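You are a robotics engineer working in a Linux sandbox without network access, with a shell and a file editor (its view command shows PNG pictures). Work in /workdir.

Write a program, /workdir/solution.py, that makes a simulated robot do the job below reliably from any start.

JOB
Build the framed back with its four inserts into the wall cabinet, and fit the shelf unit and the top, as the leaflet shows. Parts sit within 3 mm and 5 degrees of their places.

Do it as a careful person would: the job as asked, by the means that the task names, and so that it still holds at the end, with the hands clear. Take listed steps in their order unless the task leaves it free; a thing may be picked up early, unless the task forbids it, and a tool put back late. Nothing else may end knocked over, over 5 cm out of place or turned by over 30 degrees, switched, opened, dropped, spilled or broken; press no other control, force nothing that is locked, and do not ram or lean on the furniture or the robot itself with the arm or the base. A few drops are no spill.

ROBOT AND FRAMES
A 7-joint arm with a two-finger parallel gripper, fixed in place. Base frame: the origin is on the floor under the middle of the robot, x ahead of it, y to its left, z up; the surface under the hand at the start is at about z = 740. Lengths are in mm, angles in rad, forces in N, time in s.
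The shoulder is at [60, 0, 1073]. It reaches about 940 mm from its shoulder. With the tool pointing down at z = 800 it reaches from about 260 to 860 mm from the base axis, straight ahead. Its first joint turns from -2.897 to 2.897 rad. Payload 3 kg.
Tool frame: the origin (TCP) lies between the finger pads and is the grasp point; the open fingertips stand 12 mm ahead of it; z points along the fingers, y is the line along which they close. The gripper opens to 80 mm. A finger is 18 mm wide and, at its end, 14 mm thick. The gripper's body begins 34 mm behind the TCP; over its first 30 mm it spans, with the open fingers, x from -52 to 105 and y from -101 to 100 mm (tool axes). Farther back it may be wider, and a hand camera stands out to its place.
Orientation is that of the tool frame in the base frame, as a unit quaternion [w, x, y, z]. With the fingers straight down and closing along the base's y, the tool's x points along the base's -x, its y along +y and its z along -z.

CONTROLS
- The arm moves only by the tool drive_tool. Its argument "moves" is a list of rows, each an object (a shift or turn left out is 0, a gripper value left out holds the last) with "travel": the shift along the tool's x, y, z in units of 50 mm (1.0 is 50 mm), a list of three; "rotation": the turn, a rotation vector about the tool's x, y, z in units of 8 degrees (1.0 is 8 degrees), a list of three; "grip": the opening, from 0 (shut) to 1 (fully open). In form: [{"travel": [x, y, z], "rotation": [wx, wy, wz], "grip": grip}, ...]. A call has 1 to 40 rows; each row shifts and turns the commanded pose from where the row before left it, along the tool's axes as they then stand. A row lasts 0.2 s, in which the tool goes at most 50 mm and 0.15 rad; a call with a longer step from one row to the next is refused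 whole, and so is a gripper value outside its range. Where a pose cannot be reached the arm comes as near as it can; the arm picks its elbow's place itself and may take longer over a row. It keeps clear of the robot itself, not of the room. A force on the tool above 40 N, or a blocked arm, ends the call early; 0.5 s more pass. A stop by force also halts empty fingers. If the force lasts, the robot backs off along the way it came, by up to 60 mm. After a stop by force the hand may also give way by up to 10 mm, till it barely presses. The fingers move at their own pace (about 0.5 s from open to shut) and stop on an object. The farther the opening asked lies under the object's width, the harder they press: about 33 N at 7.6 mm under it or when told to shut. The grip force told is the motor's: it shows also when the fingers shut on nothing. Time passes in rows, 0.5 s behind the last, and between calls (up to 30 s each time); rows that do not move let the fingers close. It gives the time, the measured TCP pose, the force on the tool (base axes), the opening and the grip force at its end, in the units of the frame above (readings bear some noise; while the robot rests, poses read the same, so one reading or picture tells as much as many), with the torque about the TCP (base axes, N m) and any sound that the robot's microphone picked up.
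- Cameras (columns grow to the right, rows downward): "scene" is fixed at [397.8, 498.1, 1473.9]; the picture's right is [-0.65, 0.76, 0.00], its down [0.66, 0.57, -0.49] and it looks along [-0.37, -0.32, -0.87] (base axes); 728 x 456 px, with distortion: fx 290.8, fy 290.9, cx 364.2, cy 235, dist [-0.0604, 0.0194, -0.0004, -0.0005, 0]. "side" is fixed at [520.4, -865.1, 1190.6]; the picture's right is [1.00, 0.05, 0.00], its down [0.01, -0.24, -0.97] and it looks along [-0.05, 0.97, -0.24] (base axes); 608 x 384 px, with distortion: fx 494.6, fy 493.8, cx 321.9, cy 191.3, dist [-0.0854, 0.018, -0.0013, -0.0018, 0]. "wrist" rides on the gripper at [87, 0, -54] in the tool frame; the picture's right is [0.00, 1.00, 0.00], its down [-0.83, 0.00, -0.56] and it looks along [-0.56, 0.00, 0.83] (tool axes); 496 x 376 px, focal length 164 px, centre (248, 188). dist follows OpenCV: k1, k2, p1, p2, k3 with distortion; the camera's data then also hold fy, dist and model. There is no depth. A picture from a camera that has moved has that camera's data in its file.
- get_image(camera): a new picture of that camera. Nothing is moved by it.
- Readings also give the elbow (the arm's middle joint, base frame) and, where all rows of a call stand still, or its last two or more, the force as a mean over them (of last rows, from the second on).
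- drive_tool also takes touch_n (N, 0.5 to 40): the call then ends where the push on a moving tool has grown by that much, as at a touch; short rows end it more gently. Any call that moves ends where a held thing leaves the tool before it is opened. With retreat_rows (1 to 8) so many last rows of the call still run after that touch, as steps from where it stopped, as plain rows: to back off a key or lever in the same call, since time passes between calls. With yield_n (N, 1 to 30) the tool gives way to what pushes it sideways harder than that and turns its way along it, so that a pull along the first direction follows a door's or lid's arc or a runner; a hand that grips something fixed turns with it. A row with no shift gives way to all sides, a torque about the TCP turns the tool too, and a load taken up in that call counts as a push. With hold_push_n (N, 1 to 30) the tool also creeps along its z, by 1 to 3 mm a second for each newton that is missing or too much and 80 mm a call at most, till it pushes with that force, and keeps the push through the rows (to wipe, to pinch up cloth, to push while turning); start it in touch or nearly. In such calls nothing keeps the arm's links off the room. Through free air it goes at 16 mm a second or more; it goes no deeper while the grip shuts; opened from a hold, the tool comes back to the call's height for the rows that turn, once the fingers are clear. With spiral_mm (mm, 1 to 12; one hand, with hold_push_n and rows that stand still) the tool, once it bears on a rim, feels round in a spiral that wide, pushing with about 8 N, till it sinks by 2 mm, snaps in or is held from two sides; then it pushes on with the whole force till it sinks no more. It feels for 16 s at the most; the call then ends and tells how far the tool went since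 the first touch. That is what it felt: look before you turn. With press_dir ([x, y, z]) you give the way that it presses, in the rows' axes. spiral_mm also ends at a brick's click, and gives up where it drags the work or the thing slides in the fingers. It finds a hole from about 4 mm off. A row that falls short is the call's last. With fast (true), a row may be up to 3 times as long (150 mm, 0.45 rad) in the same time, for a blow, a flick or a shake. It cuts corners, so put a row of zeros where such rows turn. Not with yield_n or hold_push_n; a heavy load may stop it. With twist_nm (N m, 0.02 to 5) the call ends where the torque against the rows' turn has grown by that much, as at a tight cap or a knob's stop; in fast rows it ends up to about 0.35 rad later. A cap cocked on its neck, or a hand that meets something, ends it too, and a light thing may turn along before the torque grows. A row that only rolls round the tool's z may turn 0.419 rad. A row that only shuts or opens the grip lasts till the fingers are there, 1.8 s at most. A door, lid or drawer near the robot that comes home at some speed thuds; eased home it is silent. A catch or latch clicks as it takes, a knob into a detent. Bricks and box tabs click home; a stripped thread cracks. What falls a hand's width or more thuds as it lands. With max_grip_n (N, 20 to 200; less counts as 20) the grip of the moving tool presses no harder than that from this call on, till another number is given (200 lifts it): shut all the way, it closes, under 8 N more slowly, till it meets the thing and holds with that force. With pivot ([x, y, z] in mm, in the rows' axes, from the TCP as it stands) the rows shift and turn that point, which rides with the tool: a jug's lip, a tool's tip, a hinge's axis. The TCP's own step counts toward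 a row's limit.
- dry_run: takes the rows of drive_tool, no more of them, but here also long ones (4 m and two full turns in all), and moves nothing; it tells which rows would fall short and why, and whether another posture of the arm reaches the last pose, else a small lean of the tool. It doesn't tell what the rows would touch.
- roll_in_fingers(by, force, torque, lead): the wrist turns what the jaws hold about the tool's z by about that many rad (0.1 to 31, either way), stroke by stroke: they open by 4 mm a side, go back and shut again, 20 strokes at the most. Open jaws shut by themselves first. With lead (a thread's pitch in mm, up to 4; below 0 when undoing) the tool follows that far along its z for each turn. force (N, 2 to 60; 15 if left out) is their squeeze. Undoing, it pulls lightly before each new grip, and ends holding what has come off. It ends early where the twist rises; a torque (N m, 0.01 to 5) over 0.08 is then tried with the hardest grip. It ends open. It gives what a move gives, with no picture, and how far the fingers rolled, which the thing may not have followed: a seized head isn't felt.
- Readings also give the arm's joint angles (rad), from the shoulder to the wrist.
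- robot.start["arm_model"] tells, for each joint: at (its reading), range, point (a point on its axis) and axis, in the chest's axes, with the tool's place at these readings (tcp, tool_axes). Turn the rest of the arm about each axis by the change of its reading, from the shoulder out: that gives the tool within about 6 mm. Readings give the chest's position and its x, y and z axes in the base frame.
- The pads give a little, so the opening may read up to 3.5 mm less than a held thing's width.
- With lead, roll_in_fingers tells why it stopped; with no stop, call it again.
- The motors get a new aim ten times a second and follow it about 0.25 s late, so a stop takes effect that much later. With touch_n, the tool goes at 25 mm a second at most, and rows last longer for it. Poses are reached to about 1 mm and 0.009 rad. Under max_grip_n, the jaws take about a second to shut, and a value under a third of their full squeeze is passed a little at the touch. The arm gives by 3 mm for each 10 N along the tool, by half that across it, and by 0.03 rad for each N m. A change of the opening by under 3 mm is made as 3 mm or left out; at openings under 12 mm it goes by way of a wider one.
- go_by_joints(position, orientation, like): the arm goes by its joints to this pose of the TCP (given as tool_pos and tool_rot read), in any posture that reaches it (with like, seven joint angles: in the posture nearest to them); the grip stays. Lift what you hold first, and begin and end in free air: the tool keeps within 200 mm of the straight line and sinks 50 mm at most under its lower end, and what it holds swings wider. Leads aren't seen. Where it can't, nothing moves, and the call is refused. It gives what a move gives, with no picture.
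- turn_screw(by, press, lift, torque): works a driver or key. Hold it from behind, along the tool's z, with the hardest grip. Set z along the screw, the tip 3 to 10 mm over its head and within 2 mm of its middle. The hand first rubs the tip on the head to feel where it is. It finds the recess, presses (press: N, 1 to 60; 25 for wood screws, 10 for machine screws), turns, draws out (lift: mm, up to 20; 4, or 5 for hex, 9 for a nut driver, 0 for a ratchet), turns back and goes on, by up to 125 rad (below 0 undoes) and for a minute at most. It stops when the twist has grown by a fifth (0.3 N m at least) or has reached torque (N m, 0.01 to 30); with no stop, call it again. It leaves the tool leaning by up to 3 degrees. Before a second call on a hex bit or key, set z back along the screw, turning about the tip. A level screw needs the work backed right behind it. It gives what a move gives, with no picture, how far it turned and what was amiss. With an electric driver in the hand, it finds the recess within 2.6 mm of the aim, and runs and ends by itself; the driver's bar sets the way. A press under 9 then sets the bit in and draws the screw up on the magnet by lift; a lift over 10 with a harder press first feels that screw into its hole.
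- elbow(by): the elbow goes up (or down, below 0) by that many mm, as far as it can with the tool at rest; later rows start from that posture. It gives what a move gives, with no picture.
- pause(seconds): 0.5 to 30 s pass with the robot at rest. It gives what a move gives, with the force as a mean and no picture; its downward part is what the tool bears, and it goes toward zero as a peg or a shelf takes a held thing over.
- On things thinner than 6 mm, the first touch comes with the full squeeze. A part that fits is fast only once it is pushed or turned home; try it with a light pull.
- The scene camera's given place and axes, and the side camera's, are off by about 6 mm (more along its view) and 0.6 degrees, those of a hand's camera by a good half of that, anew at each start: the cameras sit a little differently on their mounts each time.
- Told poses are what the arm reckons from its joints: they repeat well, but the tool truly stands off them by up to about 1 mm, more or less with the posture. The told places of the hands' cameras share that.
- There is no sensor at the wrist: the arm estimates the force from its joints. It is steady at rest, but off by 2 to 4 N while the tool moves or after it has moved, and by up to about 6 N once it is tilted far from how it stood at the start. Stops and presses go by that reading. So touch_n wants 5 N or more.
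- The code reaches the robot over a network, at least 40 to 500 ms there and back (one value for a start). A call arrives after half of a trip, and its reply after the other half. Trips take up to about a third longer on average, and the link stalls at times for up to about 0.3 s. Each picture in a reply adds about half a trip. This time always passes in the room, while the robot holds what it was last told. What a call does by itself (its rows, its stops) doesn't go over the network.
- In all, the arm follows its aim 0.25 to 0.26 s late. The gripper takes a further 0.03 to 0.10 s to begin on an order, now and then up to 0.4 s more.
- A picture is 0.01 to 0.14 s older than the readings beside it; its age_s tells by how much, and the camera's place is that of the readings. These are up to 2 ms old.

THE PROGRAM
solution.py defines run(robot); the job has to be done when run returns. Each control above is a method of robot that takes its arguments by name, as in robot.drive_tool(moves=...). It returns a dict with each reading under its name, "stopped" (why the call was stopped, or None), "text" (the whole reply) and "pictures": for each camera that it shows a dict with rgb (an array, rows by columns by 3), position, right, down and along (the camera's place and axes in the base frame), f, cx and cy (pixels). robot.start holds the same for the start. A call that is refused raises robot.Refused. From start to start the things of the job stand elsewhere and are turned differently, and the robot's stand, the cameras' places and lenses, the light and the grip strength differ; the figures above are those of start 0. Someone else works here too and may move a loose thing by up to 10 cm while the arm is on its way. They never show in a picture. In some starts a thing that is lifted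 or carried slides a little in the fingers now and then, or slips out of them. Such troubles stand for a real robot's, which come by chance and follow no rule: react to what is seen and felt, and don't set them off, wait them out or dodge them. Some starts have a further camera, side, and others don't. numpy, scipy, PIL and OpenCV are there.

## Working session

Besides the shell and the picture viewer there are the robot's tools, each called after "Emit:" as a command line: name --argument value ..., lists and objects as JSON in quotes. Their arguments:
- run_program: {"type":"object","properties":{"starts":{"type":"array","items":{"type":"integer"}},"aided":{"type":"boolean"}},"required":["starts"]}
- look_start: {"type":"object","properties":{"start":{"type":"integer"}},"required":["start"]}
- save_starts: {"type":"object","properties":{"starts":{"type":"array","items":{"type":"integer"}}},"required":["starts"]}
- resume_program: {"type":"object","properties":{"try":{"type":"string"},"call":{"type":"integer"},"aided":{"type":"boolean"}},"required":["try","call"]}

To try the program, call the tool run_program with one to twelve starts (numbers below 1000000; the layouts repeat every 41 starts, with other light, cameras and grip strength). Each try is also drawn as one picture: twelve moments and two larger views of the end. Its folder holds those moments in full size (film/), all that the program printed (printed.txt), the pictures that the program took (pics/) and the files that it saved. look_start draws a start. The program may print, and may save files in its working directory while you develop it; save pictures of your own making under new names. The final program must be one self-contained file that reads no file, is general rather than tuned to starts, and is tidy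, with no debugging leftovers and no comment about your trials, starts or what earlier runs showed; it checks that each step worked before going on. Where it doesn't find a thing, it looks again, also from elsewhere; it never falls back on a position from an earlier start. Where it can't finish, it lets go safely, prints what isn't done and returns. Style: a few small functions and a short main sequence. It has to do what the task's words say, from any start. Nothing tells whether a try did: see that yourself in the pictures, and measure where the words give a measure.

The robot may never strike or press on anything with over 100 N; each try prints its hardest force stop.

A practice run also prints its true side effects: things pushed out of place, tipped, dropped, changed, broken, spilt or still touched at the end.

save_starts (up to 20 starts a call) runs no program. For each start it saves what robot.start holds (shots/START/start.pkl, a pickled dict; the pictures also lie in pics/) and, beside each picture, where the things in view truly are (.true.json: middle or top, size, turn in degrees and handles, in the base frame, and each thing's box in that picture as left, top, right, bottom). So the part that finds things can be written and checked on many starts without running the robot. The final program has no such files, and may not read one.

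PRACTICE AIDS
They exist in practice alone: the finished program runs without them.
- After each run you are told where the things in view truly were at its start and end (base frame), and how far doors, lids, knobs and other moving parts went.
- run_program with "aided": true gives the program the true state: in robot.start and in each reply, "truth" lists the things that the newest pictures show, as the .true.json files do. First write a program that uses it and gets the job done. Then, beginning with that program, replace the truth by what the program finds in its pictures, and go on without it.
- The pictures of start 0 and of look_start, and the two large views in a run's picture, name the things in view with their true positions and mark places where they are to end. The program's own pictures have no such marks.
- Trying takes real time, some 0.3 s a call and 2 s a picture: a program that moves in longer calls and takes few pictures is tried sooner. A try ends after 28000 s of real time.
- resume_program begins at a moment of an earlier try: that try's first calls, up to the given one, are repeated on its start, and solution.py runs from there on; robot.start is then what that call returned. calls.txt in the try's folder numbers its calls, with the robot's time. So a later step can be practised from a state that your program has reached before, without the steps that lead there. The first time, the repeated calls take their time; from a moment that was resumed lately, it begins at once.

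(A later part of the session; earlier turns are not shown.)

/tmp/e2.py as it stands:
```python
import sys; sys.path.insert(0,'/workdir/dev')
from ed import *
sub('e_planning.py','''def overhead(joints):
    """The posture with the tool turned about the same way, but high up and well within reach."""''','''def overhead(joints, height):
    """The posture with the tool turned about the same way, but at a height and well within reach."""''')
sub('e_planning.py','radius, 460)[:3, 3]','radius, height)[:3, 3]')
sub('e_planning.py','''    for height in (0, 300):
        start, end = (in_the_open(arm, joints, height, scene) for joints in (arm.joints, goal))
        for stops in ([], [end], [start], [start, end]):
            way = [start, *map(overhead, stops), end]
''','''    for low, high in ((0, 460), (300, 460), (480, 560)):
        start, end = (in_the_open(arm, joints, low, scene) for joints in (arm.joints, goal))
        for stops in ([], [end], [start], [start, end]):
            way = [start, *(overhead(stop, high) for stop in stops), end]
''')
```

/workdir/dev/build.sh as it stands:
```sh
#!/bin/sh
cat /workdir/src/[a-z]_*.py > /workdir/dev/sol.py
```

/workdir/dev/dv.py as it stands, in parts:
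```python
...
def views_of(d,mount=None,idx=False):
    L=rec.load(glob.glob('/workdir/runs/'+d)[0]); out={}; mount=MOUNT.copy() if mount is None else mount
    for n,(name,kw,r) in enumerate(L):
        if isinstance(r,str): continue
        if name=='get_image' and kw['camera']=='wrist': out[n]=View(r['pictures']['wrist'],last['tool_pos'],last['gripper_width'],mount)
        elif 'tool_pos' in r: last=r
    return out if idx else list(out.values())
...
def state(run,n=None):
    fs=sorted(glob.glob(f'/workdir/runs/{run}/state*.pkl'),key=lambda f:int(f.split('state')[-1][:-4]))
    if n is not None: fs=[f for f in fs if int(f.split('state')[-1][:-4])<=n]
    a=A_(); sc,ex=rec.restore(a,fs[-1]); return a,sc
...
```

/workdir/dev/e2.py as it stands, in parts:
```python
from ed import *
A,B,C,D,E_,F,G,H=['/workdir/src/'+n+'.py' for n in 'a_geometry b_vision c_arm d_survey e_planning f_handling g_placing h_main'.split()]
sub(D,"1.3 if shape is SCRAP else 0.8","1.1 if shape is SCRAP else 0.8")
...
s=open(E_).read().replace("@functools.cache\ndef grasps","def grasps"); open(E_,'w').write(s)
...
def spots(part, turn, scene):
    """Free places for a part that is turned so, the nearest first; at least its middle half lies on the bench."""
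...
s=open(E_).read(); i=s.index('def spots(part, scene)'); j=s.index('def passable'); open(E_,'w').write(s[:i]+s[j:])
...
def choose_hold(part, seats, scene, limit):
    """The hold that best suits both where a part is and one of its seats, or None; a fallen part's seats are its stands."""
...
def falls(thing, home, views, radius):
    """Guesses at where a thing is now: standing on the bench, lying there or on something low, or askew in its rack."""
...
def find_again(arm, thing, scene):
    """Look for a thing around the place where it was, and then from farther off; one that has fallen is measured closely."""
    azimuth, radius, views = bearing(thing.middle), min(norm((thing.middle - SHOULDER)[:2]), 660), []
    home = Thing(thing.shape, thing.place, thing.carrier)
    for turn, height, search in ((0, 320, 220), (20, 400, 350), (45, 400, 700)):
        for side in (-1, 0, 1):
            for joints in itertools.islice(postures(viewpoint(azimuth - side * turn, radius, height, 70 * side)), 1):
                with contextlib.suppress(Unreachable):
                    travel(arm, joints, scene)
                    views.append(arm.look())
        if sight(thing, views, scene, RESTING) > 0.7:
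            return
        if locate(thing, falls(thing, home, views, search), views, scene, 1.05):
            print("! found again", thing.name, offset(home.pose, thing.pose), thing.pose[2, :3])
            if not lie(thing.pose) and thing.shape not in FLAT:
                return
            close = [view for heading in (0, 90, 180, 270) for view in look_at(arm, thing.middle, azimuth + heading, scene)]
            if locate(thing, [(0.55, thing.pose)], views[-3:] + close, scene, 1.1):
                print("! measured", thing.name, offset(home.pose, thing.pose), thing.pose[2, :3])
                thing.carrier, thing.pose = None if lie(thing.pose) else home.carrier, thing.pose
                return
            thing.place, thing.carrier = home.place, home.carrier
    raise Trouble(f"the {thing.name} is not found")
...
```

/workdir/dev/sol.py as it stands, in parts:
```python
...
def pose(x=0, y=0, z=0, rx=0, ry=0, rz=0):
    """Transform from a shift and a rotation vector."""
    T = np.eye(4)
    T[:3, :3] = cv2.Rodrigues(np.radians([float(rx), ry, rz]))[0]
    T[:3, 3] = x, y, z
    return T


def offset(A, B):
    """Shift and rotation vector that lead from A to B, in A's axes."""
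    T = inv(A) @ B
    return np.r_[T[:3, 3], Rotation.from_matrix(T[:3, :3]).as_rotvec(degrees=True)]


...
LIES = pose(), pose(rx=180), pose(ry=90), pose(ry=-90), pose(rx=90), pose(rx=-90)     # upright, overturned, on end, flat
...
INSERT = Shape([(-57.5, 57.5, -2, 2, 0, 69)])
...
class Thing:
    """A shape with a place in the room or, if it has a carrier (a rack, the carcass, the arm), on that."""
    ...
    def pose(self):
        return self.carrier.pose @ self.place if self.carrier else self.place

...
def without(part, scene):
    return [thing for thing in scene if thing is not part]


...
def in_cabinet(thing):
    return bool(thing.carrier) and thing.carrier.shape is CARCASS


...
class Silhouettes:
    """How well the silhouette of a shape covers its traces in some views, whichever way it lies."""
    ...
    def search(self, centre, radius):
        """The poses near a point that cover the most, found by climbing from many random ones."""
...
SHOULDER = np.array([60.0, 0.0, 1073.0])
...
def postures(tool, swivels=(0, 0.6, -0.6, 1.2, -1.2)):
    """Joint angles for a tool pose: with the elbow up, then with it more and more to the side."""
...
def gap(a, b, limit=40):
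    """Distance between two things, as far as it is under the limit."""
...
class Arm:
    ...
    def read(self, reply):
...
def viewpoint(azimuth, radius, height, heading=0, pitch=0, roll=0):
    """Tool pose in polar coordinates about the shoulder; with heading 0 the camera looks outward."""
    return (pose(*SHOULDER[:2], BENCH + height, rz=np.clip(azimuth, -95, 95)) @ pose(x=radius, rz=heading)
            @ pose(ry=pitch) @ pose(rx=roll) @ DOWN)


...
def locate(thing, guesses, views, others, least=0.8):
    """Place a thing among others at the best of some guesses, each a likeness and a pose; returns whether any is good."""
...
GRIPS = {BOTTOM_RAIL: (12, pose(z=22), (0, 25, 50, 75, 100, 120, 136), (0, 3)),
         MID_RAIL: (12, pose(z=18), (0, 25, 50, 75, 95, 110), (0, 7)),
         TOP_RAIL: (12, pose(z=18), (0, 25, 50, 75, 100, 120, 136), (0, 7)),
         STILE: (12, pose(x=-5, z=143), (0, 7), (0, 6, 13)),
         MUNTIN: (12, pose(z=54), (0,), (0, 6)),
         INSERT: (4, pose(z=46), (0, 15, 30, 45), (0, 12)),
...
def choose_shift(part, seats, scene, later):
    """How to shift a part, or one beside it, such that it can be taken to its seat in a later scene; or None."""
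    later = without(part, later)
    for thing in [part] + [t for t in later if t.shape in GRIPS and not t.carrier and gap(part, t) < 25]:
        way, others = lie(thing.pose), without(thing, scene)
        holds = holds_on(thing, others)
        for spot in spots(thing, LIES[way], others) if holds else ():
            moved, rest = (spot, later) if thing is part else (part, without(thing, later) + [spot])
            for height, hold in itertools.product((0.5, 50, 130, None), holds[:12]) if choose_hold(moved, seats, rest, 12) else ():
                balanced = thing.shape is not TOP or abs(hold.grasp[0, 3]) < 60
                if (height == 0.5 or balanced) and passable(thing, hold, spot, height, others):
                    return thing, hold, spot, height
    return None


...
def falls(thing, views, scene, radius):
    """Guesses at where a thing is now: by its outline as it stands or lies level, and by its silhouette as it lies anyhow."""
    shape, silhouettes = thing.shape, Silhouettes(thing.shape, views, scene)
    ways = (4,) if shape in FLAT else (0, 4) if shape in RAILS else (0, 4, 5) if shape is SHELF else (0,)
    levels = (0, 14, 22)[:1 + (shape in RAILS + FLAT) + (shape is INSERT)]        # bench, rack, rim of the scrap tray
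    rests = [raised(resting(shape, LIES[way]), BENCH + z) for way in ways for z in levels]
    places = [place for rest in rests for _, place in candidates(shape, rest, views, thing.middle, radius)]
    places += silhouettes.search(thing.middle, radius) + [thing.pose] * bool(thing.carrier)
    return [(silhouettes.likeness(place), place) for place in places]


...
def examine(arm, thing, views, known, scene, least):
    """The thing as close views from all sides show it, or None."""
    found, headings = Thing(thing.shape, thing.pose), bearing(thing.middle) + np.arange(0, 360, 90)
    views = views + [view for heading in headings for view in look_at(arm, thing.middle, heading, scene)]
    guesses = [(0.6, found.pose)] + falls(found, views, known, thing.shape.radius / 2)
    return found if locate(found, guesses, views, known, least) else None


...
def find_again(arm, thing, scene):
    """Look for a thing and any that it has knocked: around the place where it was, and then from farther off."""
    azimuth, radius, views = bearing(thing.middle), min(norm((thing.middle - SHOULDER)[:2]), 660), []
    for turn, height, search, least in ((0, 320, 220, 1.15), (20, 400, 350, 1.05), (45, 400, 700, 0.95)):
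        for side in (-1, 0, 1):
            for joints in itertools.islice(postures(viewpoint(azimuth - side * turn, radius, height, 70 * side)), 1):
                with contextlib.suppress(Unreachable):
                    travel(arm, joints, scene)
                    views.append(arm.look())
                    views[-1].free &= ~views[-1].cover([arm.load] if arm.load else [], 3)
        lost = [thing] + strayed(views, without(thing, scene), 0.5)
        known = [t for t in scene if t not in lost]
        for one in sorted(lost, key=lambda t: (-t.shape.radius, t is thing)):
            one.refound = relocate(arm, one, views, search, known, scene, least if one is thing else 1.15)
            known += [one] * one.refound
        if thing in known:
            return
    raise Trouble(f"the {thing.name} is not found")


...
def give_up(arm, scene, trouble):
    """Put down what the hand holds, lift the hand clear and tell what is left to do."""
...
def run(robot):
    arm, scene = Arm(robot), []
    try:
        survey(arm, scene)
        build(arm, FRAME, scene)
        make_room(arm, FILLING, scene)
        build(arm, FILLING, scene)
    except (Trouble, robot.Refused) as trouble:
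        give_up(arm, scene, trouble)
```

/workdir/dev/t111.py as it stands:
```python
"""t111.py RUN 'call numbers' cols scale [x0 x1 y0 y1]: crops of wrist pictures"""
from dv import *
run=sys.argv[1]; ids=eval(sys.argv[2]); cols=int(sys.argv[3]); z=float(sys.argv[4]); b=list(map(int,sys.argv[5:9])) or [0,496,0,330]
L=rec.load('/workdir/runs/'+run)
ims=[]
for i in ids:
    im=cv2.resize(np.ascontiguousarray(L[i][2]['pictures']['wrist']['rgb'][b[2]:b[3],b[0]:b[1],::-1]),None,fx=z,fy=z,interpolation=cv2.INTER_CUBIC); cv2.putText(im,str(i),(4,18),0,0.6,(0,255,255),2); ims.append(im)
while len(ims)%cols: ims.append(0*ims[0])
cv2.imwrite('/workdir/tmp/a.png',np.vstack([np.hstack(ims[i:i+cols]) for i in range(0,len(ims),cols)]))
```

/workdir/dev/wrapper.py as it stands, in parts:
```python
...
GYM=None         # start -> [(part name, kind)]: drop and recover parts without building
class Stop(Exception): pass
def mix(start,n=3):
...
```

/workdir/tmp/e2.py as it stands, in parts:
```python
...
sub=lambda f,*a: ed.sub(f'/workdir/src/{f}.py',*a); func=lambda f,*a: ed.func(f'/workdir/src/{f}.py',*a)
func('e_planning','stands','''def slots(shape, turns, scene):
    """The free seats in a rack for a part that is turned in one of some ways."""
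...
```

```bash
cd /workdir && sed -n 1134,1153p runs/053_start529/log.txt | tr -s ' ' | cut -c1-300; grep -nvE "go_by|travel|drive|crack" runs/053_start533/log.txt | tail -62 | tr -s ' ' | cut -c1-90 | awk '/picture|watch|^[0-9]*:!/ || $5>0.6'
```

```text
STEP 9 insert
 hold insert 12.0 [ 15. 0. -58. 0. 24. 0.] [0. 0. 0. 0. 0. 0.]
 #822 drive t=1555.8 p=[421.2, 371.5, 1009.7] F=[-2.0, 0.7, -2.4] T=[0.01, 0.13, 0.11] w=13.0 
 travel 32 2 [0, 40]
 #823 go_by t=1557.6 p=[407.0, 232.6, 998.2] F=[-1.7, -0.1, -2.0] T=[0.01, 0.09, 0.11] w=13.0 
 #824 go_by t=1559.4 p=[368.7, 122.2, 976.6] F=[-1.6, 0.0, -1.4] T=[-0.11, -0.12, 0.15] w=13.0 
 #825 go_by t=1561.1 p=[309.7, 63.5, 930.0] F=[-1.1, 0.0, -0.2] T=[0.05, -0.13, 0.08] w=13.0 
 #826 drive t=1563.5 p=[309.7, 62.9, 890.0] F=[-2.2, -0.2, -0.5] T=[-0.1, -0.12, 0.21] w=13.0 
 #828 picture
 watch [('top', 0.86), ('insert', 0.95)]
 far fit 0.22 [ 0.52 0.27 0.27 -0. 0.03 -0.01]
 #829 drive t=1566.3 p=[309.6, 63.0, 890.1] F=[-2.3, -0.3, -0.5] T=[-0.1, -0.13, 0.22] w=13.0 
 watch []
Traceback (most recent call last):
 File "/workdir/dev/rec.py", line 24, in wrap
 try: fn(r)
 ~~^^^
 File "solution.py", line 67, in main
 try: sol.run(robot); rec.save(robot,*state); print('! end')
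 ~~~~~~~^^^^^^^
1528: #1006 picture
1532: #1010 picture
1536: #1014 picture
1537: watch [('carcass', 0.78), ('top', 0.89), ('insert', 0.63)]
1540: insert 4 0.31 0.77 [ 313. -180. 804.] [0.5 0.75 0.43]
1542: insert 5 0.31 0.72 [ 329. -154. 830.] [ 0.63 -0.75 0.19]
1546: insert 4 0.31 0.79 [ 353. -171. 835.] [0.44 0.75 0.49]
1548: insert 5 0.31 0.61 [ 346. -176. 804.] [ 0.41 -0.87 0.29]
1564: #1020 picture
1568: #1024 picture
1572: #1028 picture
1573: watch [('carcass', 0.77), ('top', 0.93), ('insert', 0.6)]
1575: insert 4 0.31 0.69 [ 291. -236. 774.] [ 0.19 0.77 -0.62]
1581: insert 4 0.3 0.75 [ 306. -248. 777.] [-0.01 0.77 0.64]
1583: insert 4 0.3 0.68 [ 259. -249. 781.] [0.51 0.86 0.09]
1585: insert 4 0.3 0.73 [ 275. -255. 786.] [0.5 0.85 0.13]
1587: insert 4 0.3 0.66 [ 292. -229. 780.] [ 0.3 0.77 -0.56]
1591: insert 4 0.3 0.65 [ 309. -244. 790.] [ 0.24 0.6 -0.76]
1607: #1034 picture
1611: #1038 picture
1615: #1042 picture
1616: watch [('carcass', 0.76), ('top', 0.93), ('top rail', 0.96), ('insert', 0.59)]
1631: insert 4 0.24 0.69 [1147. -542. 764.] [0. 1. 0.]
1635: insert 4 0.22 0.64 [1156. -549. 756.] [ 0. 1. -0.]
1655:Not done, as the insert is not found. Still to fit: insert, insert, top rail, top.
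1657:! end
1658:real 2192 s, waiting 1754 s, 1043 calls
```

```bash
cd /workdir/dev && python3 t111.py 053_start533 '[1006,1010,1014,1024]' 2 1.7
```

```text
(no output)
```

View /workdir/tmp/a.png

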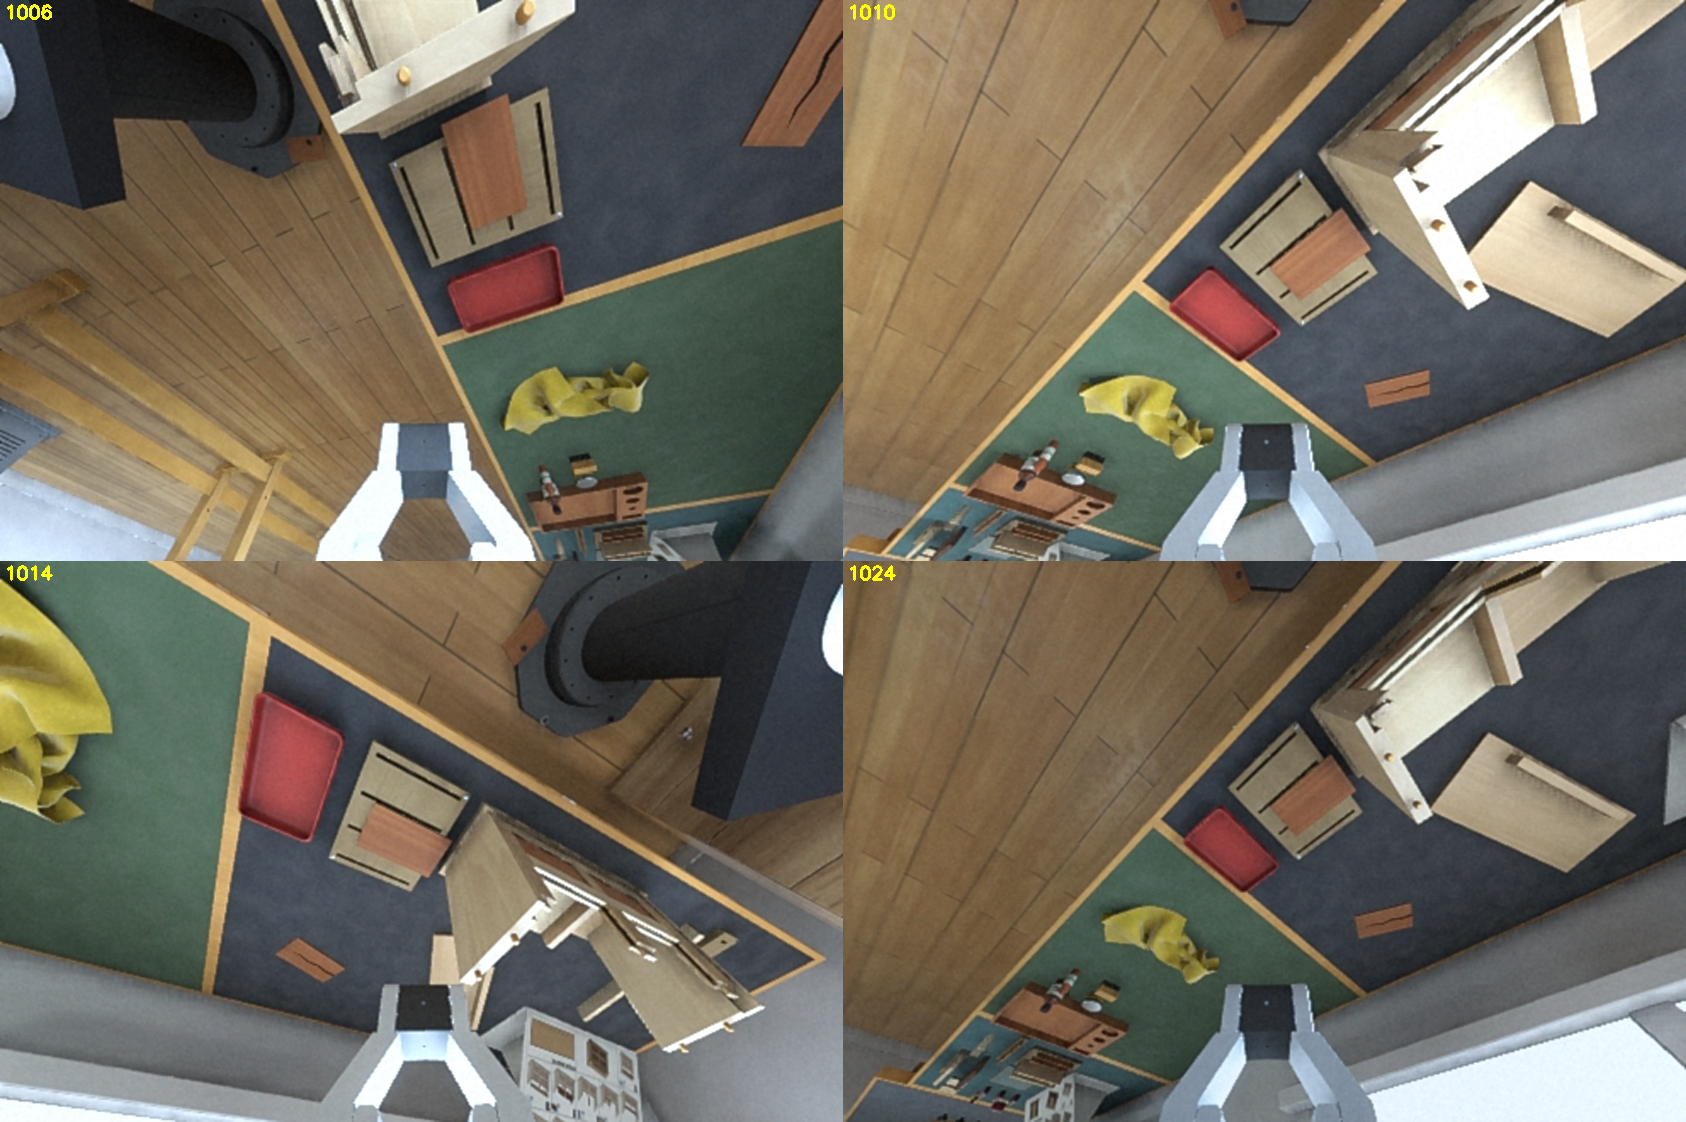

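```bash
cd /workdir && (cat tmp/hdr.py; cat <<'E'
sub('f_handling','''    places += silhouettes.search(thing.middle, radius) + [thing.pose] * bool(thing.carrier)
''','''    likeliest = silhouettes.search(thing.middle, radius)
    places += Silhouettes(shape, views, scene + [Thing(shape, likeliest[0])]).search(thing.middle, radius)
    places += likeliest + [thing.pose] * bool(thing.carrier)
''')
sub('f_handling','''    guesses = [(0.6, found.pose)] + falls(found, views, known, thing.shape.radius / 2)
    return found if locate(found, guesses, views, known, least) else None
''','''    guesses = views and [(0.6, found.pose)] + falls(found, views, known, thing.shape.radius / 2)
    return found if locate(found, guesses, views, known, least) else None
''')
sub('f_handling','min(norm((thing.middle - SHOULDER)[:2]), 660), []','np.clip(norm((thing.middle - SHOULDER)[:2]), 380, 660), []')
sub('f_handling','''        for one in sorted(lost, key=lambda t: (-t.shape.radius, t is thing)):
''','''        for one in sorted(lost, key=lambda t: (-t.shape.radius, t is thing)) if views else ():
''')
sub('e_planning','''    for thing in [part] + [t for t in later if t.shape in GRIPS and not t.carrier and gap(part, t) < 25]:
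''','''    hemmed_in = not choose_hold(part, seats, later, 12)
    for thing in [part] + [t for t in later if hemmed_in and t.shape in GRIPS and not t.carrier and gap(part, t) < 25]:
''')
sub('e_planning','''        for spot in spots(thing, LIES[way], others) if holds else ():
''','''        for spot in (s for s in spots(thing, LIES[way], others) if norm(offset(thing.pose, s.pose)) > 15) if holds else ():
''')
sub('h_main','except (Trouble, robot.Refused) as trouble:','except Exception as trouble:')
E
) > tmp/e2.py; python3 tmp/e2.py; dev/build.sh; cat dev/rec.py; cd dev; cat > t142.py <<'E'
from rp import *
for run,ids in (('053_start524',(935,939,943)),('052_start517',(807,811,815))):
    a,sc=state(run); vs=views_of(run,a.mount,True); ids=[i for i in vs if ids[0]-3<=i<=ids[-1]+2]; print(ids)
    part=[t for t in sc if t.shape is INSERT and not in_cabinet(t)][-1]; known=without(part,sc); views=[vs[i] for i in ids]
    found=Thing(INSERT,part.pose); t0=time.time()
    with contextlib.redirect_stdout(io.StringIO()): ok=locate(found,falls(found,views,known,220),views,known,1.05)
    print(run,part.middle,ok,ok and (found.middle,found.pose[2,:3]),time.time()-t0)
for r in (260,300,340,380):
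    print(r,[[len(list(itertools.islice(postures(viewpoint(20,r,h,70*s)),1))) for s in (-1,0,1)] for h in (320,400)])
E
python3 t142.py
```

```text
"""Dev wrapper: records every call and reply."""
import os; os.environ['OMP_NUM_THREADS']='1'
import sys,pickle,time,traceback,numpy as np
np.set_printoptions(suppress=True,precision=2,linewidth=170)
class Rec:
    def __init__(s,robot):
        s.robot=robot; s.start=robot.start; s.Refused=robot.Refused; s.f=open('calls.pkl','wb'); s.n=0; s.t0=time.time(); s.wait=0
        pickle.dump(('start',{},dict(robot.start)),s.f)
    def __getattr__(s,name):
        def call(**kw):
            t=time.time(); s.n+=1
            try: r=getattr(s.robot,name)(**kw)
            except s.Refused as e:
                pickle.dump((name,kw,str(e)),s.f); print(f'  #{s.n} {name} REFUSED',e); raise
            s.wait+=time.time()-t
            pickle.dump((name,kw,dict(r)),s.f); s.f.flush()
            if name not in('get_image','pause'):
                print(f"""  #{s.n} {name[:5]} t={r.get('clock')} p={r.get('tool_pos')} F={r.get("wrist_force")} T={r.get("torque")} w={r.get('gripper_width')} {(r.get('stopped') or '')[:60]}""")
            elif name=='get_image': print(f'  #{s.n} picture')
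            return r
        return call
def wrap(fn,robot):
    out=sys.stdout; sys.stdout=open('log.txt','w',buffering=1); r=Rec(robot)
    try: fn(r)
    except Exception: traceback.print_exc(file=sys.stdout); print(traceback.format_exc()[-300:],file=out)
    print('real %.0f s, waiting %.0f s, %d calls'%(time.time()-r.t0,r.wait,r.n))
    sys.stdout=out
    print(''.join(l for l in open('log.txt') if l.startswith(('!','real','Not done')))[-600:])
def load(d):
    L=[]
    with open(d+'/calls.pkl','rb') as f:
        while True:
            try: L.append(pickle.load(f))
            except EOFError: return L
def save(robot,arm,scene,**extra):
    """state for resume_program, by call number"""
    idx=lambda c: None if c is None else 'arm' if c is arm else scene.index(c)
    one=lambda t: t and (t.name,t.place,idx(t.carrier))
    pickle.dump(dict(v=2,mount=arm.mount,aim=arm.aim,load=one(arm.load),home=one(arm.home),scene=[one(t) for t in scene],extra=extra),open(f'state{robot.n}.pkl','wb'))
    print('== state',robot.n)
def restore(arm,path):
    import sol
    SH={v:k for k,v in sol.NAMES.items()}
    S=pickle.load(open(path,'rb')); arm.mount[:]=S['mount']; arm.aim=S['aim']
    if 'v' not in S:
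        scene=[sol.Thing(SH[n],T) for n,T,d in S['scene']]
        for t,(n,T,d) in zip(scene,S['scene']):
            if d.get('seat') is not None: t.carrier,t.place=scene[0],d['seat']
            elif t.shape in sol.FLAT:
                t.carrier=[r for r in scene if r.shape is (sol.INSERT_RACK if t.shape is sol.INSERT else sol.POST_RACK)][0]; t.pose=T
                t.place=min((p for s,p in sol.CONTENTS[t.carrier.shape]),key=lambda p:np.linalg.norm((p-t.place)[:3,3]))
        return scene,S['extra']
    scene=[sol.Thing(SH[n],T) for n,T,c in S['scene']]
    car=lambda c: None if c is None else arm if c=='arm' else scene[c]
    for t,(n,T,c) in zip(scene,S['scene']): t.carrier=car(c)
    arm.load,arm.home=[x and sol.Thing(SH[x[0]],x[1],car(x[2])) for x in (S['load'],S['home'])]
    return scene,S['extra']
[935, 939, 943]
053_start524 [447.43 203.33 801.55] True (array([452.84, 208.53, 800.89]), array([-0.99,  0.13,  0.  ])) 5.337478399276733
[807, 811, 815]
052_start517 [622.78  97.89 778.11] True (array([606.61, 121.2 , 783.92]), array([-0.15, -0.14,  0.98])) 6.121213436126709
260 [[0, 0, 0], [0, 0, 1]]
300 [[1, 1, 1], [1, 1, 1]]
340 [[1, 1, 1], [1, 1, 1]]
380 [[1, 1, 1], [1, 1, 1]]
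```

```bash
cd /workdir && python3 - <<'E'
s=open('/workdir/dev/wrapper.py').read()
if 'giving' not in s:
    s=s.replace("class Stop(Exception): pass","class Stop(BaseException): pass\ngiving=sol.give_up\ndef give_up(arm,scene,trouble):\n    import traceback\n    if not isinstance(trouble,sol.Trouble): traceback.print_exception(trouble,file=sys.stdout); print('! CRASH')\n    giving(arm,scene,trouble)\nsol.give_up=give_up")
open('/workdir/dev/wrapper.py','w').write(s)
E
grep -nE "^!|STEP|hold|shift|fit 0.. |gripped|^   end|slip |picture" runs/053_start534/log.txt | tr -s ' ' | awk '/examined \[ ?-1.93/{p=1} {a[NR]=$0} p&&!n{n=NR} END{for(i=n-8;i<n+62;i++)print a[i]}' | grep -vE "picture" | cut -c1-120;  grep -B60 "examined \[ -1.93" runs/053_start534/log.txt | grep picture | tail -4; grep -h "examined" runs/053*/log.txt | tr -s ' '
```

```text
1141: end [-0.23 0.02 11.27 -0.05 0.02 -0.28] left 11.3
1155: slip [-0.5 -6.6] 0.33 0.25 +0.03
1157: end [-0.05 0.03 -0.79 0.14 -0.25 -0.13] left -0.5
1201:! examined [ -1.93 1.32 -0.6 0.14 -11.78 179.48] [ 3.58 0.93 -0.9 ]
1202:! stood up insert 0
1203: hold insert 1.2 [ -15. 0. -46. -18.82 -0. -179.01] [0. 0. 0. 0. 0. 0.]
1221: gripped 4.4 [ 0.54 0.54 -0.02 -0.07 0.09 0.09]
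1231: slip [3. 0.] 0.25 0.54 +0.45
1239: slip [0. 0.] 0.25 0.62 -0.00
1251: end [-0.88 0.79 70.42 0.61 -0.25 0.09] left 70.7
1256: slip [0. 0.] 0.25 0.25 +0.00
1259: end [ 2.58 0.32 66.22 0.5 0.15 0.44] left 66.4
1268: slip [0. 3.6] 0.25 0.44 +0.03
1271: end [ 0.51 -0.91 73.72 -0.85 -0.04 -0.3 ] left 73.8
1286: slip [-0.5 6.4] 0.55 0.25 +0.10
1289: end [-3.88 1.11 61.19 -0.25 6.08 -0.17] left 67.3
1300: slip [0. 0.] 0.77 0.25 +0.00
1303: end [ 1.05 1.2 66.6 0.5 -0.1 0.14] left 66.7
1306:! withdraw
1314: slip [0.75 1. ] 0.40 0.54 -0.01
1322: slip [-0.25 -0.4 ] 0.68 0.57 +0.00
1334: end [-0.43 -0.2 70.59 -0.41 -0.1 0.01] left 70.7
1339: slip [0. 0.] 0.78 0.25 +0.00
1342: end [-0.08 -0.28 68.23 -0.68 -0.04 -0.02] left 68.3
1353: slip [1. 2.4] 0.78 0.30 +0.06
1356: end [-1.52 0.84 67.97 0.96 -0.12 -0.1 ] left 68.1
1367: slip [-0.25 1. ] 0.66 0.25 -0.04
1370: end [ 0.29 -1.95 66.8 -0.68 -0.42 -0.14] left 67.2
1381: slip [-0.5 1. ] 0.72 0.25 +0.00
1384: end [ 1.99 0.84 65.94 0.65 0.17 0.08] left 66.1
1395: slip [-0.25 1.2 ] 0.76 0.25 +0.00
1398: end [-2.24 -0.18 66.51 -0.51 -0.33 -0.32] left 66.9
1401:! put back
1413: slip [-0.75 0.5 ] 0.62 0.54 +0.00
1420: slip [-0.25 -0.2 ] 0.73 0.79 +0.00
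1430: slip [-0.5 -0.2] 0.78 0.25 +0.00
1432: end [ 0.72 0.23 1. 0.42 0.1 -0.11] left 1.1
  #817 picture
  #824 picture
  #828 picture
  #839 picture
! examined [ 0.72 -0.45 -0.19 0.08 0.02 -0.48] [-0.16 0.87 -0.19]
! examined [-0.25 -0.2 -0.27 0.25 0.12 0.28] [ 0.37 0.13 -0.27]
! examined [ 0.45 -0.52 0.03 0.09 -0.51 179.7 ] [0.17 0.85 0.03]
! examined [ 0.54 1.69 -0.39 -0.1 0.02 0.14] [-1.63 -0.84 -0.39]
! examined [-8.04 -0.34 6.18 -0.83 7.24 0.12] [0.13 3.71 5.89]
! examined [ 9.36 -1.02 5.68 10.62 0.35 -179.5 ] [-2.93 4.55 5.45]
! examined [ 10.99 -0.56 6.17 10.27 0.82 -179.59] [-4.38 5.59 5.96]
! examined [ 10.89 0.31 6.59 -10.39 -0.9 179.68] [-4.86 4.91 6.37]
! examined [ 8.24 0.12 6.27 0.36 -6.18 0.15] [-3.1 3.26 6.09]
! examined [ -1.93 1.32 -0.6 0.14 -11.78 179.48] [ 3.58 0.93 -0.9 ]
! examined [-0.33 -0.41 -0.22 0.94 -0.11 0.3 ] [-0.97 -0.42 -0.22]
```

```bash
cd /workdir && ls && cat dev/use.sh && cat dev/final.sh && cat dev/build.sh && wc -l src/*.py && ls bak
```

```text
__pycache__
bak
dev
pics
runs
shots
solution.py
src
start0
tmp
#!/bin/sh
# use.sh 'RESUME=...' 'STOP=3' ... : writes the dev solution.py
cd /workdir/dev; ./build.sh; cp wrapper.py ../solution.py; for a in "$@"; do echo "$a" >> ../solution.py; done
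#!/bin/sh
# writes the self-contained solution.py
cd /workdir/dev; ./build.sh
python - <<'P'
import re
s=open('/workdir/dev/sol.py').read()
s=''.join(l for l in s.splitlines(True) if not re.match(r' *print\("(   |! )',l) and not l.rstrip().endswith('# dev'))
s=re.sub(r'\n{4,}','\n\n\n',s).rstrip()+'\n'
open('/workdir/solution.py','w').write(s)
P
python -m py_compile /workdir/solution.py; python -m pyflakes /workdir/solution.py 2>/dev/null; grep -c "" /workdir/solution.py; grep -n "print(" /workdir/solution.py
#!/bin/sh
cat /workdir/src/[a-z]_*.py > /workdir/dev/sol.py
  211 src/a_geometry.py
  341 src/b_vision.py
  159 src/c_arm.py
  182 src/d_survey.py
  324 src/e_planning.py
  239 src/f_handling.py
  338 src/g_placing.py
   50 src/h_main.py
 1844 total
final_run044.py
sol022.py
sol023.py
sol_run037.py
sol_run041.py
sol_run042.py
sol_run043.py
src023b
src_before037
src_c13a
src_run025
src_run028
src_run030
src_run031
src_run032
src_run033
src_run035
src_run036
src_run037
src_run041
src_run042
src_run043
src_run044
src_run045
src_run046
src_run047
src_run048
src_run051
src_run052
src_run053
```

```bash
cd /workdir && cat src/f_handling.py src/h_main.py
```

```text
# ---------------------------------------------------------------- picking up

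def steer(arm, target, **options):
    """Bring the load, or else the tool, to a pose, making good what the moves before missed by."""
    held = arm.load.place if arm.load else np.eye(4)
    tool = pose(*arm.lag) @ target @ inv(held)
    stopped = arm.slide(tool, step=np.clip(norm((tool - arm.aim)[:3, 3]) / 4, 1.5, 6), **options)
    if not stopped:
        arm.lag = (arm.lag + 0.6 * (target - arm.pose @ held)[:3, 3]).clip(-1, 1) * (1, 1, 0)
    return stopped


def sight(part, views, scene, sigma=RESTING):
    """Fit a part that waits. One in a rack is seen edge-on, so the rack and its neighbours tell where it is."""
    if part.carrier:
        fit(part.carrier, views, scene, np.multiply(sigma, 0.6), carried=riders(part.carrier, scene))
        return fit(Thing(part.shape, part.pose), views, without(part, scene), (0.2, 0.5, 0.2, 0.5, 0.1, 0.3))
    score = fit(part, views, scene, sigma)
    if sigma is RESTING and part.shape in (*RAILS, STILE, TOP) and (shift := slid(part, views, scene)).any():
        part.pose = part.pose @ pose(*shift)
        return fit(part, views, scene, sigma)
    return score


def look_at(arm, point, heading, scene):
    """A close view of a point from one side, as a list that is empty if the hand has no room or no clear view there."""
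    screens = [thing for thing in scene if thing.shape in (CARCASS, LEAFLET, FURNITURE)]
    for height in (100, 170, 250):
        tool = pose(*point, rz=heading) @ pose(-70, 0, height) @ DOWN
        if visible(tool @ MOUNT, point + [(0, 0, 10)], screens)[0] and (joints := reach(tool, 0, arm.opening, scene, 3)[1]) is not None:
            with contextlib.suppress(Unreachable):
                travel(arm, joints, scene)
                return [arm.look()]
    return []


def side_view(arm, rail, scene):
    """A view across a rail, which shows both its ends."""
    across = direction(rail.pose[:, 0]) + 90
    across += 180 * (np.cos(np.radians(across - bearing(rail.middle))) < 0)
    return look_at(arm, rail.middle, across, scene) or look_at(arm, rail.middle, across + 180, scene)


def falls(thing, views, scene, radius):
    """Guesses at where a thing is now: by its outline as it stands or lies level, and by its silhouette as it lies anyhow."""
    shape, silhouettes = thing.shape, Silhouettes(thing.shape, views, scene)
    ways = (4,) if shape in FLAT else (0, 4) if shape in RAILS else (0, 4, 5) if shape is SHELF else (0,)
    levels = (0, 14, 22)[:1 + (shape in RAILS + FLAT) + (shape is INSERT)]        # bench, rack, rim of the scrap tray
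    rests = [raised(resting(shape, LIES[way]), BENCH + z) for way in ways for z in levels]
    places = [place for rest in rests for _, place in candidates(shape, rest, views, thing.middle, radius)]
    likeliest = silhouettes.search(thing.middle, radius)
    places += Silhouettes(shape, views, scene + [Thing(shape, likeliest[0])]).search(thing.middle, radius)
    places += likeliest + [thing.pose] * bool(thing.carrier)
    return [(silhouettes.likeness(place), place) for place in places]


def strayed(views, scene, least):
    """The things that are loose on the bench and not where some views should show them."""
    shown = [t for t in scene if t.shape in (CARCASS, *GRIPS) and not t.carrier and in_sight(t, views, scene)]
    scores = [fit(Thing(t.shape, t.pose), views, without(t, scene), (1.5, 1.5, 0.7, 0.15, 0.15, 0.5)) for t in shown]
    print("   watch", [(t.name, round(float(s), 2)) for t, s in zip(shown, scores)])
    return [t for t, score in zip(shown, scores) if score < least]


def examine(arm, thing, views, known, scene, least):
    """The thing as close views from all sides show it, or None."""
    found, headings = Thing(thing.shape, thing.pose), bearing(thing.middle) + np.arange(0, 360, 90)
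    views = views + [view for heading in headings for view in look_at(arm, thing.middle, heading, scene)]
    guesses = views and [(0.6, found.pose)] + falls(found, views, known, thing.shape.radius / 2)
    return found if locate(found, guesses, views, known, least) else None


def relocate(arm, thing, views, radius, known, scene, least):
    """Find a thing among the known ones in some views, and measure it closely if it has fallen; returns whether it is found."""
    if thing.middle[2] > BENCH + 1 and sight(thing, views, known) > 0.7:
        return True
    found = Thing(thing.shape, thing.pose)
    if not locate(found, falls(found, views, known, radius), views, known, least - 0.1):
        return False
    print("! found again", thing.name, offset(thing.pose, found.pose), found.pose[2, :3])
    if found.pose[2, 2] < 0.999 or thing.shape in FLAT:
        if not (found := examine(arm, found, views[-3:], known, scene, least - 0.1)):
            return False
        print("! measured", thing.name, offset(thing.pose, found.pose), found.pose[2, :3])
    toppled = abs(found.pose[2, :3] @ thing.pose[2, :3]) < 0.7
    thing.carrier, thing.pose = None if toppled else thing.carrier, found.pose
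    thing.fallen = True
    return True


def find_again(arm, thing, scene):
    """Look for a thing and any that it has knocked: around the place where it was, and then from farther off."""
    azimuth, radius, views = bearing(thing.middle), np.clip(norm((thing.middle - SHOULDER)[:2]), 380, 660), []
    for turn, height, search, least in ((0, 320, 220, 1.15), (20, 400, 350, 1.05), (45, 400, 700, 0.95)):
        for side in (-1, 0, 1):
            for joints in itertools.islice(postures(viewpoint(azimuth - side * turn, radius, height, 70 * side)), 1):
                with contextlib.suppress(Unreachable):
                    travel(arm, joints, scene)
                    views.append(arm.look())
                    views[-1].free &= ~views[-1].cover([arm.load] if arm.load else [], 3)
        lost = [thing] + strayed(views, without(thing, scene), 0.5)
        known = [t for t in scene if t not in lost]
        for one in sorted(lost, key=lambda t: (-t.shape.radius, t is thing)) if views else ():
            one.refound = relocate(arm, one, views, search, known, scene, least if one is thing else 1.15)
            known += [one] * one.refound
        if thing in known:
            return
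    raise Trouble(f"the {thing.name} is not found")


def mistaken(part, views, scene):
    """Whether a rail or stile that stands again after a fall has its groove on the other side; its place is then put right."""
    if not (part.fallen and part.shape in (BOTTOM_RAIL, TOP_RAIL, STILE) and lie(part.pose) < 4):
        return False
    print("   groove %.1f" % grooves(part, views, scene, 0.15))
    if wrong := grooves(part, views, scene, 0.15) < -2:
        print("! mistaken")
        part.place = part.place @ (pose(2, rz=180) if part.shape is STILE else resting(part.shape, LIES[1]))
    return wrong


def seize(arm, part, hold, scene):
    """Close the fingers on a part and return True, or else find anew what was not in its place."""
    arm.grip(hold.opening)
    views = side_view(arm, part, scene) if part.shape in RAILS and not part.carrier else []
    travel(arm, hold.joints, scene)
    arm.lag[:] = 0
    views.append(arm.look())
    before = part.pose  # dev
    expected, score, lost = part.middle, sight(part, views, scene), strayed(views[-1:], scene, 0.3)
    print("   far fit %.2f" % score, offset(before, part.pose))
    there = score > (0.3 if part.refound else 0.5) and not lost and norm(part.middle - expected) < 15
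    across = (part.pose @ hold.grasp)[:3, 1]
    above = pose(*40 * ((0, 0, 1) - across[2] * across))       # along the part's faces, as it may lean
    if there and not arm.slide(above @ part.pose @ hold.grasp @ hold.lean, step=10, touch_n=15):
        views.append(arm.look())
        before = part.pose  # dev
        sight(part, views, scene, (1, 1, 0.7, 0.15, 0.15, 0.5))
        score = fit(Thing(part.shape, part.pose), views[-1:], without(part, scene), (0.3, 0.5, 0.3, 0.3, 0.1, 0.3))
        print("   near fit %.2f" % score, offset(before, part.pose))
        tool = part.pose @ hold.grasp @ hold.lean
        if score > 0.3 and not mistaken(part, views, scene) and not steer(arm, tool, touch_n=15):
            arm.grip(0)
            missed = offset(tool, arm.pose)
            print("   gripped", arm.opening, missed)
            if -2.5 < arm.opening - hold.width < 2.5 + 12 * abs(hold.lean[1, 2]):
                arm.load, arm.home = part, Thing(part.shape, part.place, part.carrier)
                part.place, part.carrier = inv(hold.grasp @ pose(missed[0], 0, missed[2], ry=missed[4])), arm
                scene.remove(part)
                return True
            arm.grip(hold.opening)
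    arm.slide(link_poses(hold.joints)[-1])
    for thing in lost or [part]:
        find_again(arm, thing, scene)
    return False


def release(arm, seat, scene):
    """Open the fingers and draw them off till they are above the load, which stays in a seat."""
    part, arm.load, wide = arm.load, None, min(80, arm.opening + 24)
    arm.grip(wide if not in_cabinet(seat) and hand_room(arm.pose, wide, scene) > 4 else ajar(arm.opening))
    back, top = arm.pose @ pose(z=-45), apply(part.pose, part.shape.points)[:, 2].max()
    way = [back, raised(back, max(50, top + 25 - back[2, 3]))]
    if in_cabinet(seat) or not free_way(way, arm.joints, arm.opening, scene):
        way = [raised(arm.pose, 30), raised(arm.pose, max(80, top + 25 - arm.pose[2, 3]))]
    part.place, part.carrier, part.refound = seat.place, seat.carrier, False
    scene.append(part)
    arm.slide(way[0], step=10)
    arm.slide(way[1])
    if part.shape is INSERT and part.carrier and not in_cabinet(part) and not lie(part.pose):       # it may ride on its slot's end
        found = examine(arm, part, [], without(part, scene), scene, 1)
        print("! examined", found and offset(part.pose, found.pose), found and found.middle - part.middle)
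        if found and norm(found.middle - part.middle) > 2.5:
            part.pose = found.pose


def shift(arm, plan, scene):
    """Drag or carry a part to another spot on the bench; returns whether the hand got hold of it."""
    part, hold, spot, height = plan
    print("   shift", part.name, round(hold.cost, 1), offset(DOWN, hold.grasp), offset(np.eye(4), hold.lean), offset(part.pose, spot.pose), height)
    if not seize(arm, part, hold, scene):
        return False
    goal = raised(spot.pose, np.clip(part.middle[2] - spot.middle[2], -1, 1)) @ inv(part.place)
    arm.slide(raised(arm.aim, height or 90), step=10)
    if height:
        arm.slide(raised(goal, height), raised(goal, -1 * (height > 1)), step=6, touch_n=12)
    else:
        insert(arm, spot, scene)
    release(arm, Thing(part.shape, part.pose), scene)
    return True


def rake(arm, part, scene, tried):
    """Push a part that the fingers cannot get round into the open, or draw it there by pressing on it."""
    before = part.pose
    find_again(arm, part, scene)
    if norm(offset(before, part.pose)) > 8:
        return
    if not (plan := choose_stroke(part, without(part, scene), tried)):
        raise Trouble(f"the hand cannot get at the {part.name}")
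    tried.append(plan)
    joints, start, stroke, pressing = plan
    print("! rake", part.name, start[:3, 3], start[:3, 2], stroke, pressing)
    arm.grip(0)
    travel(arm, joints, scene)
    arm.slide(raised(start, 3 * pressing), step=10, touch_n=8)
    if pressing:
        arm.slide(*[arm.aim] * 10, pose(*stroke) @ arm.aim, step=3, hold_push_n=8, press_dir=list(-start[2, :3]))
    else:
        arm.slide(pose(*stroke) @ raised(arm.aim, 0.5), step=5, touch_n=10)
    moved = (arm.pose - start)[:2, 3] / (1 + pressing)
    arm.slide(pose(*-5 * stroke / norm(stroke)) @ raised(arm.aim, 5), raised(arm.aim, 80), step=20)
    part.place, part.carrier = pose(*moved) @ part.pose, None
    find_again(arm, part, scene)


def fetch(arm, shape, seats, scene):
    """Pick up a part of a shape, after shifting it if it lies badly; returns the seat that the hold suits."""
    tried = []
    for _ in range(9):
        part, hold = choose_part(shape, seats, scene)
        later = [thing for thing in scene if thing.shape is not shape or in_cabinet(thing)]
        if not hold and not part.carrier and (plan := choose_shift(part, seats, scene, later)):
            shift(arm, plan, scene)
            continue
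        hold = hold or choose_hold(part, seats, without(part, scene), 28)
        if not hold:
            rake(arm, part, scene, tried)
            continue
        print("   hold", part.name, round(hold.cost, 1), offset(DOWN, hold.grasp), offset(np.eye(4), hold.lean))
        if seize(arm, part, hold, scene):
            arm.slide(raised(arm.aim, 30), step=10, touch_n=20)
            arm.slide(raised(arm.aim, 60))
            for thing in (part, arm.home, hold.seat) if lie(hold.seat.pose) == 1 else ():
                thing.place = thing.place @ resting(shape, LIES[1])         # the same either way up
            return hold.seat
    raise Trouble(f"the {NAMES[shape]} cannot be picked up")


# ---------------------------------------------------------------- the job

def open_seats(shape, places, scene):
    return vacant([Thing(shape, place, scene[0]) for place in places], scene)


def make_room(arm, steps, scene):
    """Shift in good time the parts that the hand could not get at later."""
    later = list(scene)
    for seat in [seat for shape, places in steps for seat in open_seats(shape, places, scene)]:
        for _ in range(3):
            part, hold = choose_part(seat.shape, [seat], later)
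            plan = not hold and not part.carrier and choose_shift(part, [seat], scene, later)
            try:
                if not plan or shift(arm, plan, scene):
                    break
            except Dropped:
                recover(arm, scene)
        later = without(part, later) + [seat]


def build(arm, steps, scene):
    for shape, places in steps:
        while seats := open_seats(shape, places, scene):
            install(arm, shape, seats, scene)


def give_up(arm, scene, trouble):
    """Put down what the hand holds, lift the hand clear and tell what is left to do."""
    with contextlib.suppress(Trouble, arm.robot.Refused):
        if arm.load:
            put_back(arm, scene)
    with contextlib.suppress(Trouble, arm.robot.Refused):
        if arm.load:
            arm.slide(raised(arm.aim, BENCH - arm.load.middle[2]), step=5, touch_n=6)
            release(arm, Thing(arm.load.shape, arm.load.pose), scene)
        arm.slide(raised(arm.pose, 60), step=15)
    left = [NAMES[shape] for shape, places in FRAME + FILLING for _ in (open_seats(shape, places, scene) if scene else places)]
    print(f"Not done, as {trouble}. Still to fit: {', '.join(left) or 'nothing'}.")


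def run(robot):
    arm, scene = Arm(robot), []
    try:
        survey(arm, scene)
        build(arm, FRAME, scene)
        make_room(arm, FILLING, scene)
        build(arm, FILLING, scene)
    except Exception as trouble:
        give_up(arm, scene, trouble)
```

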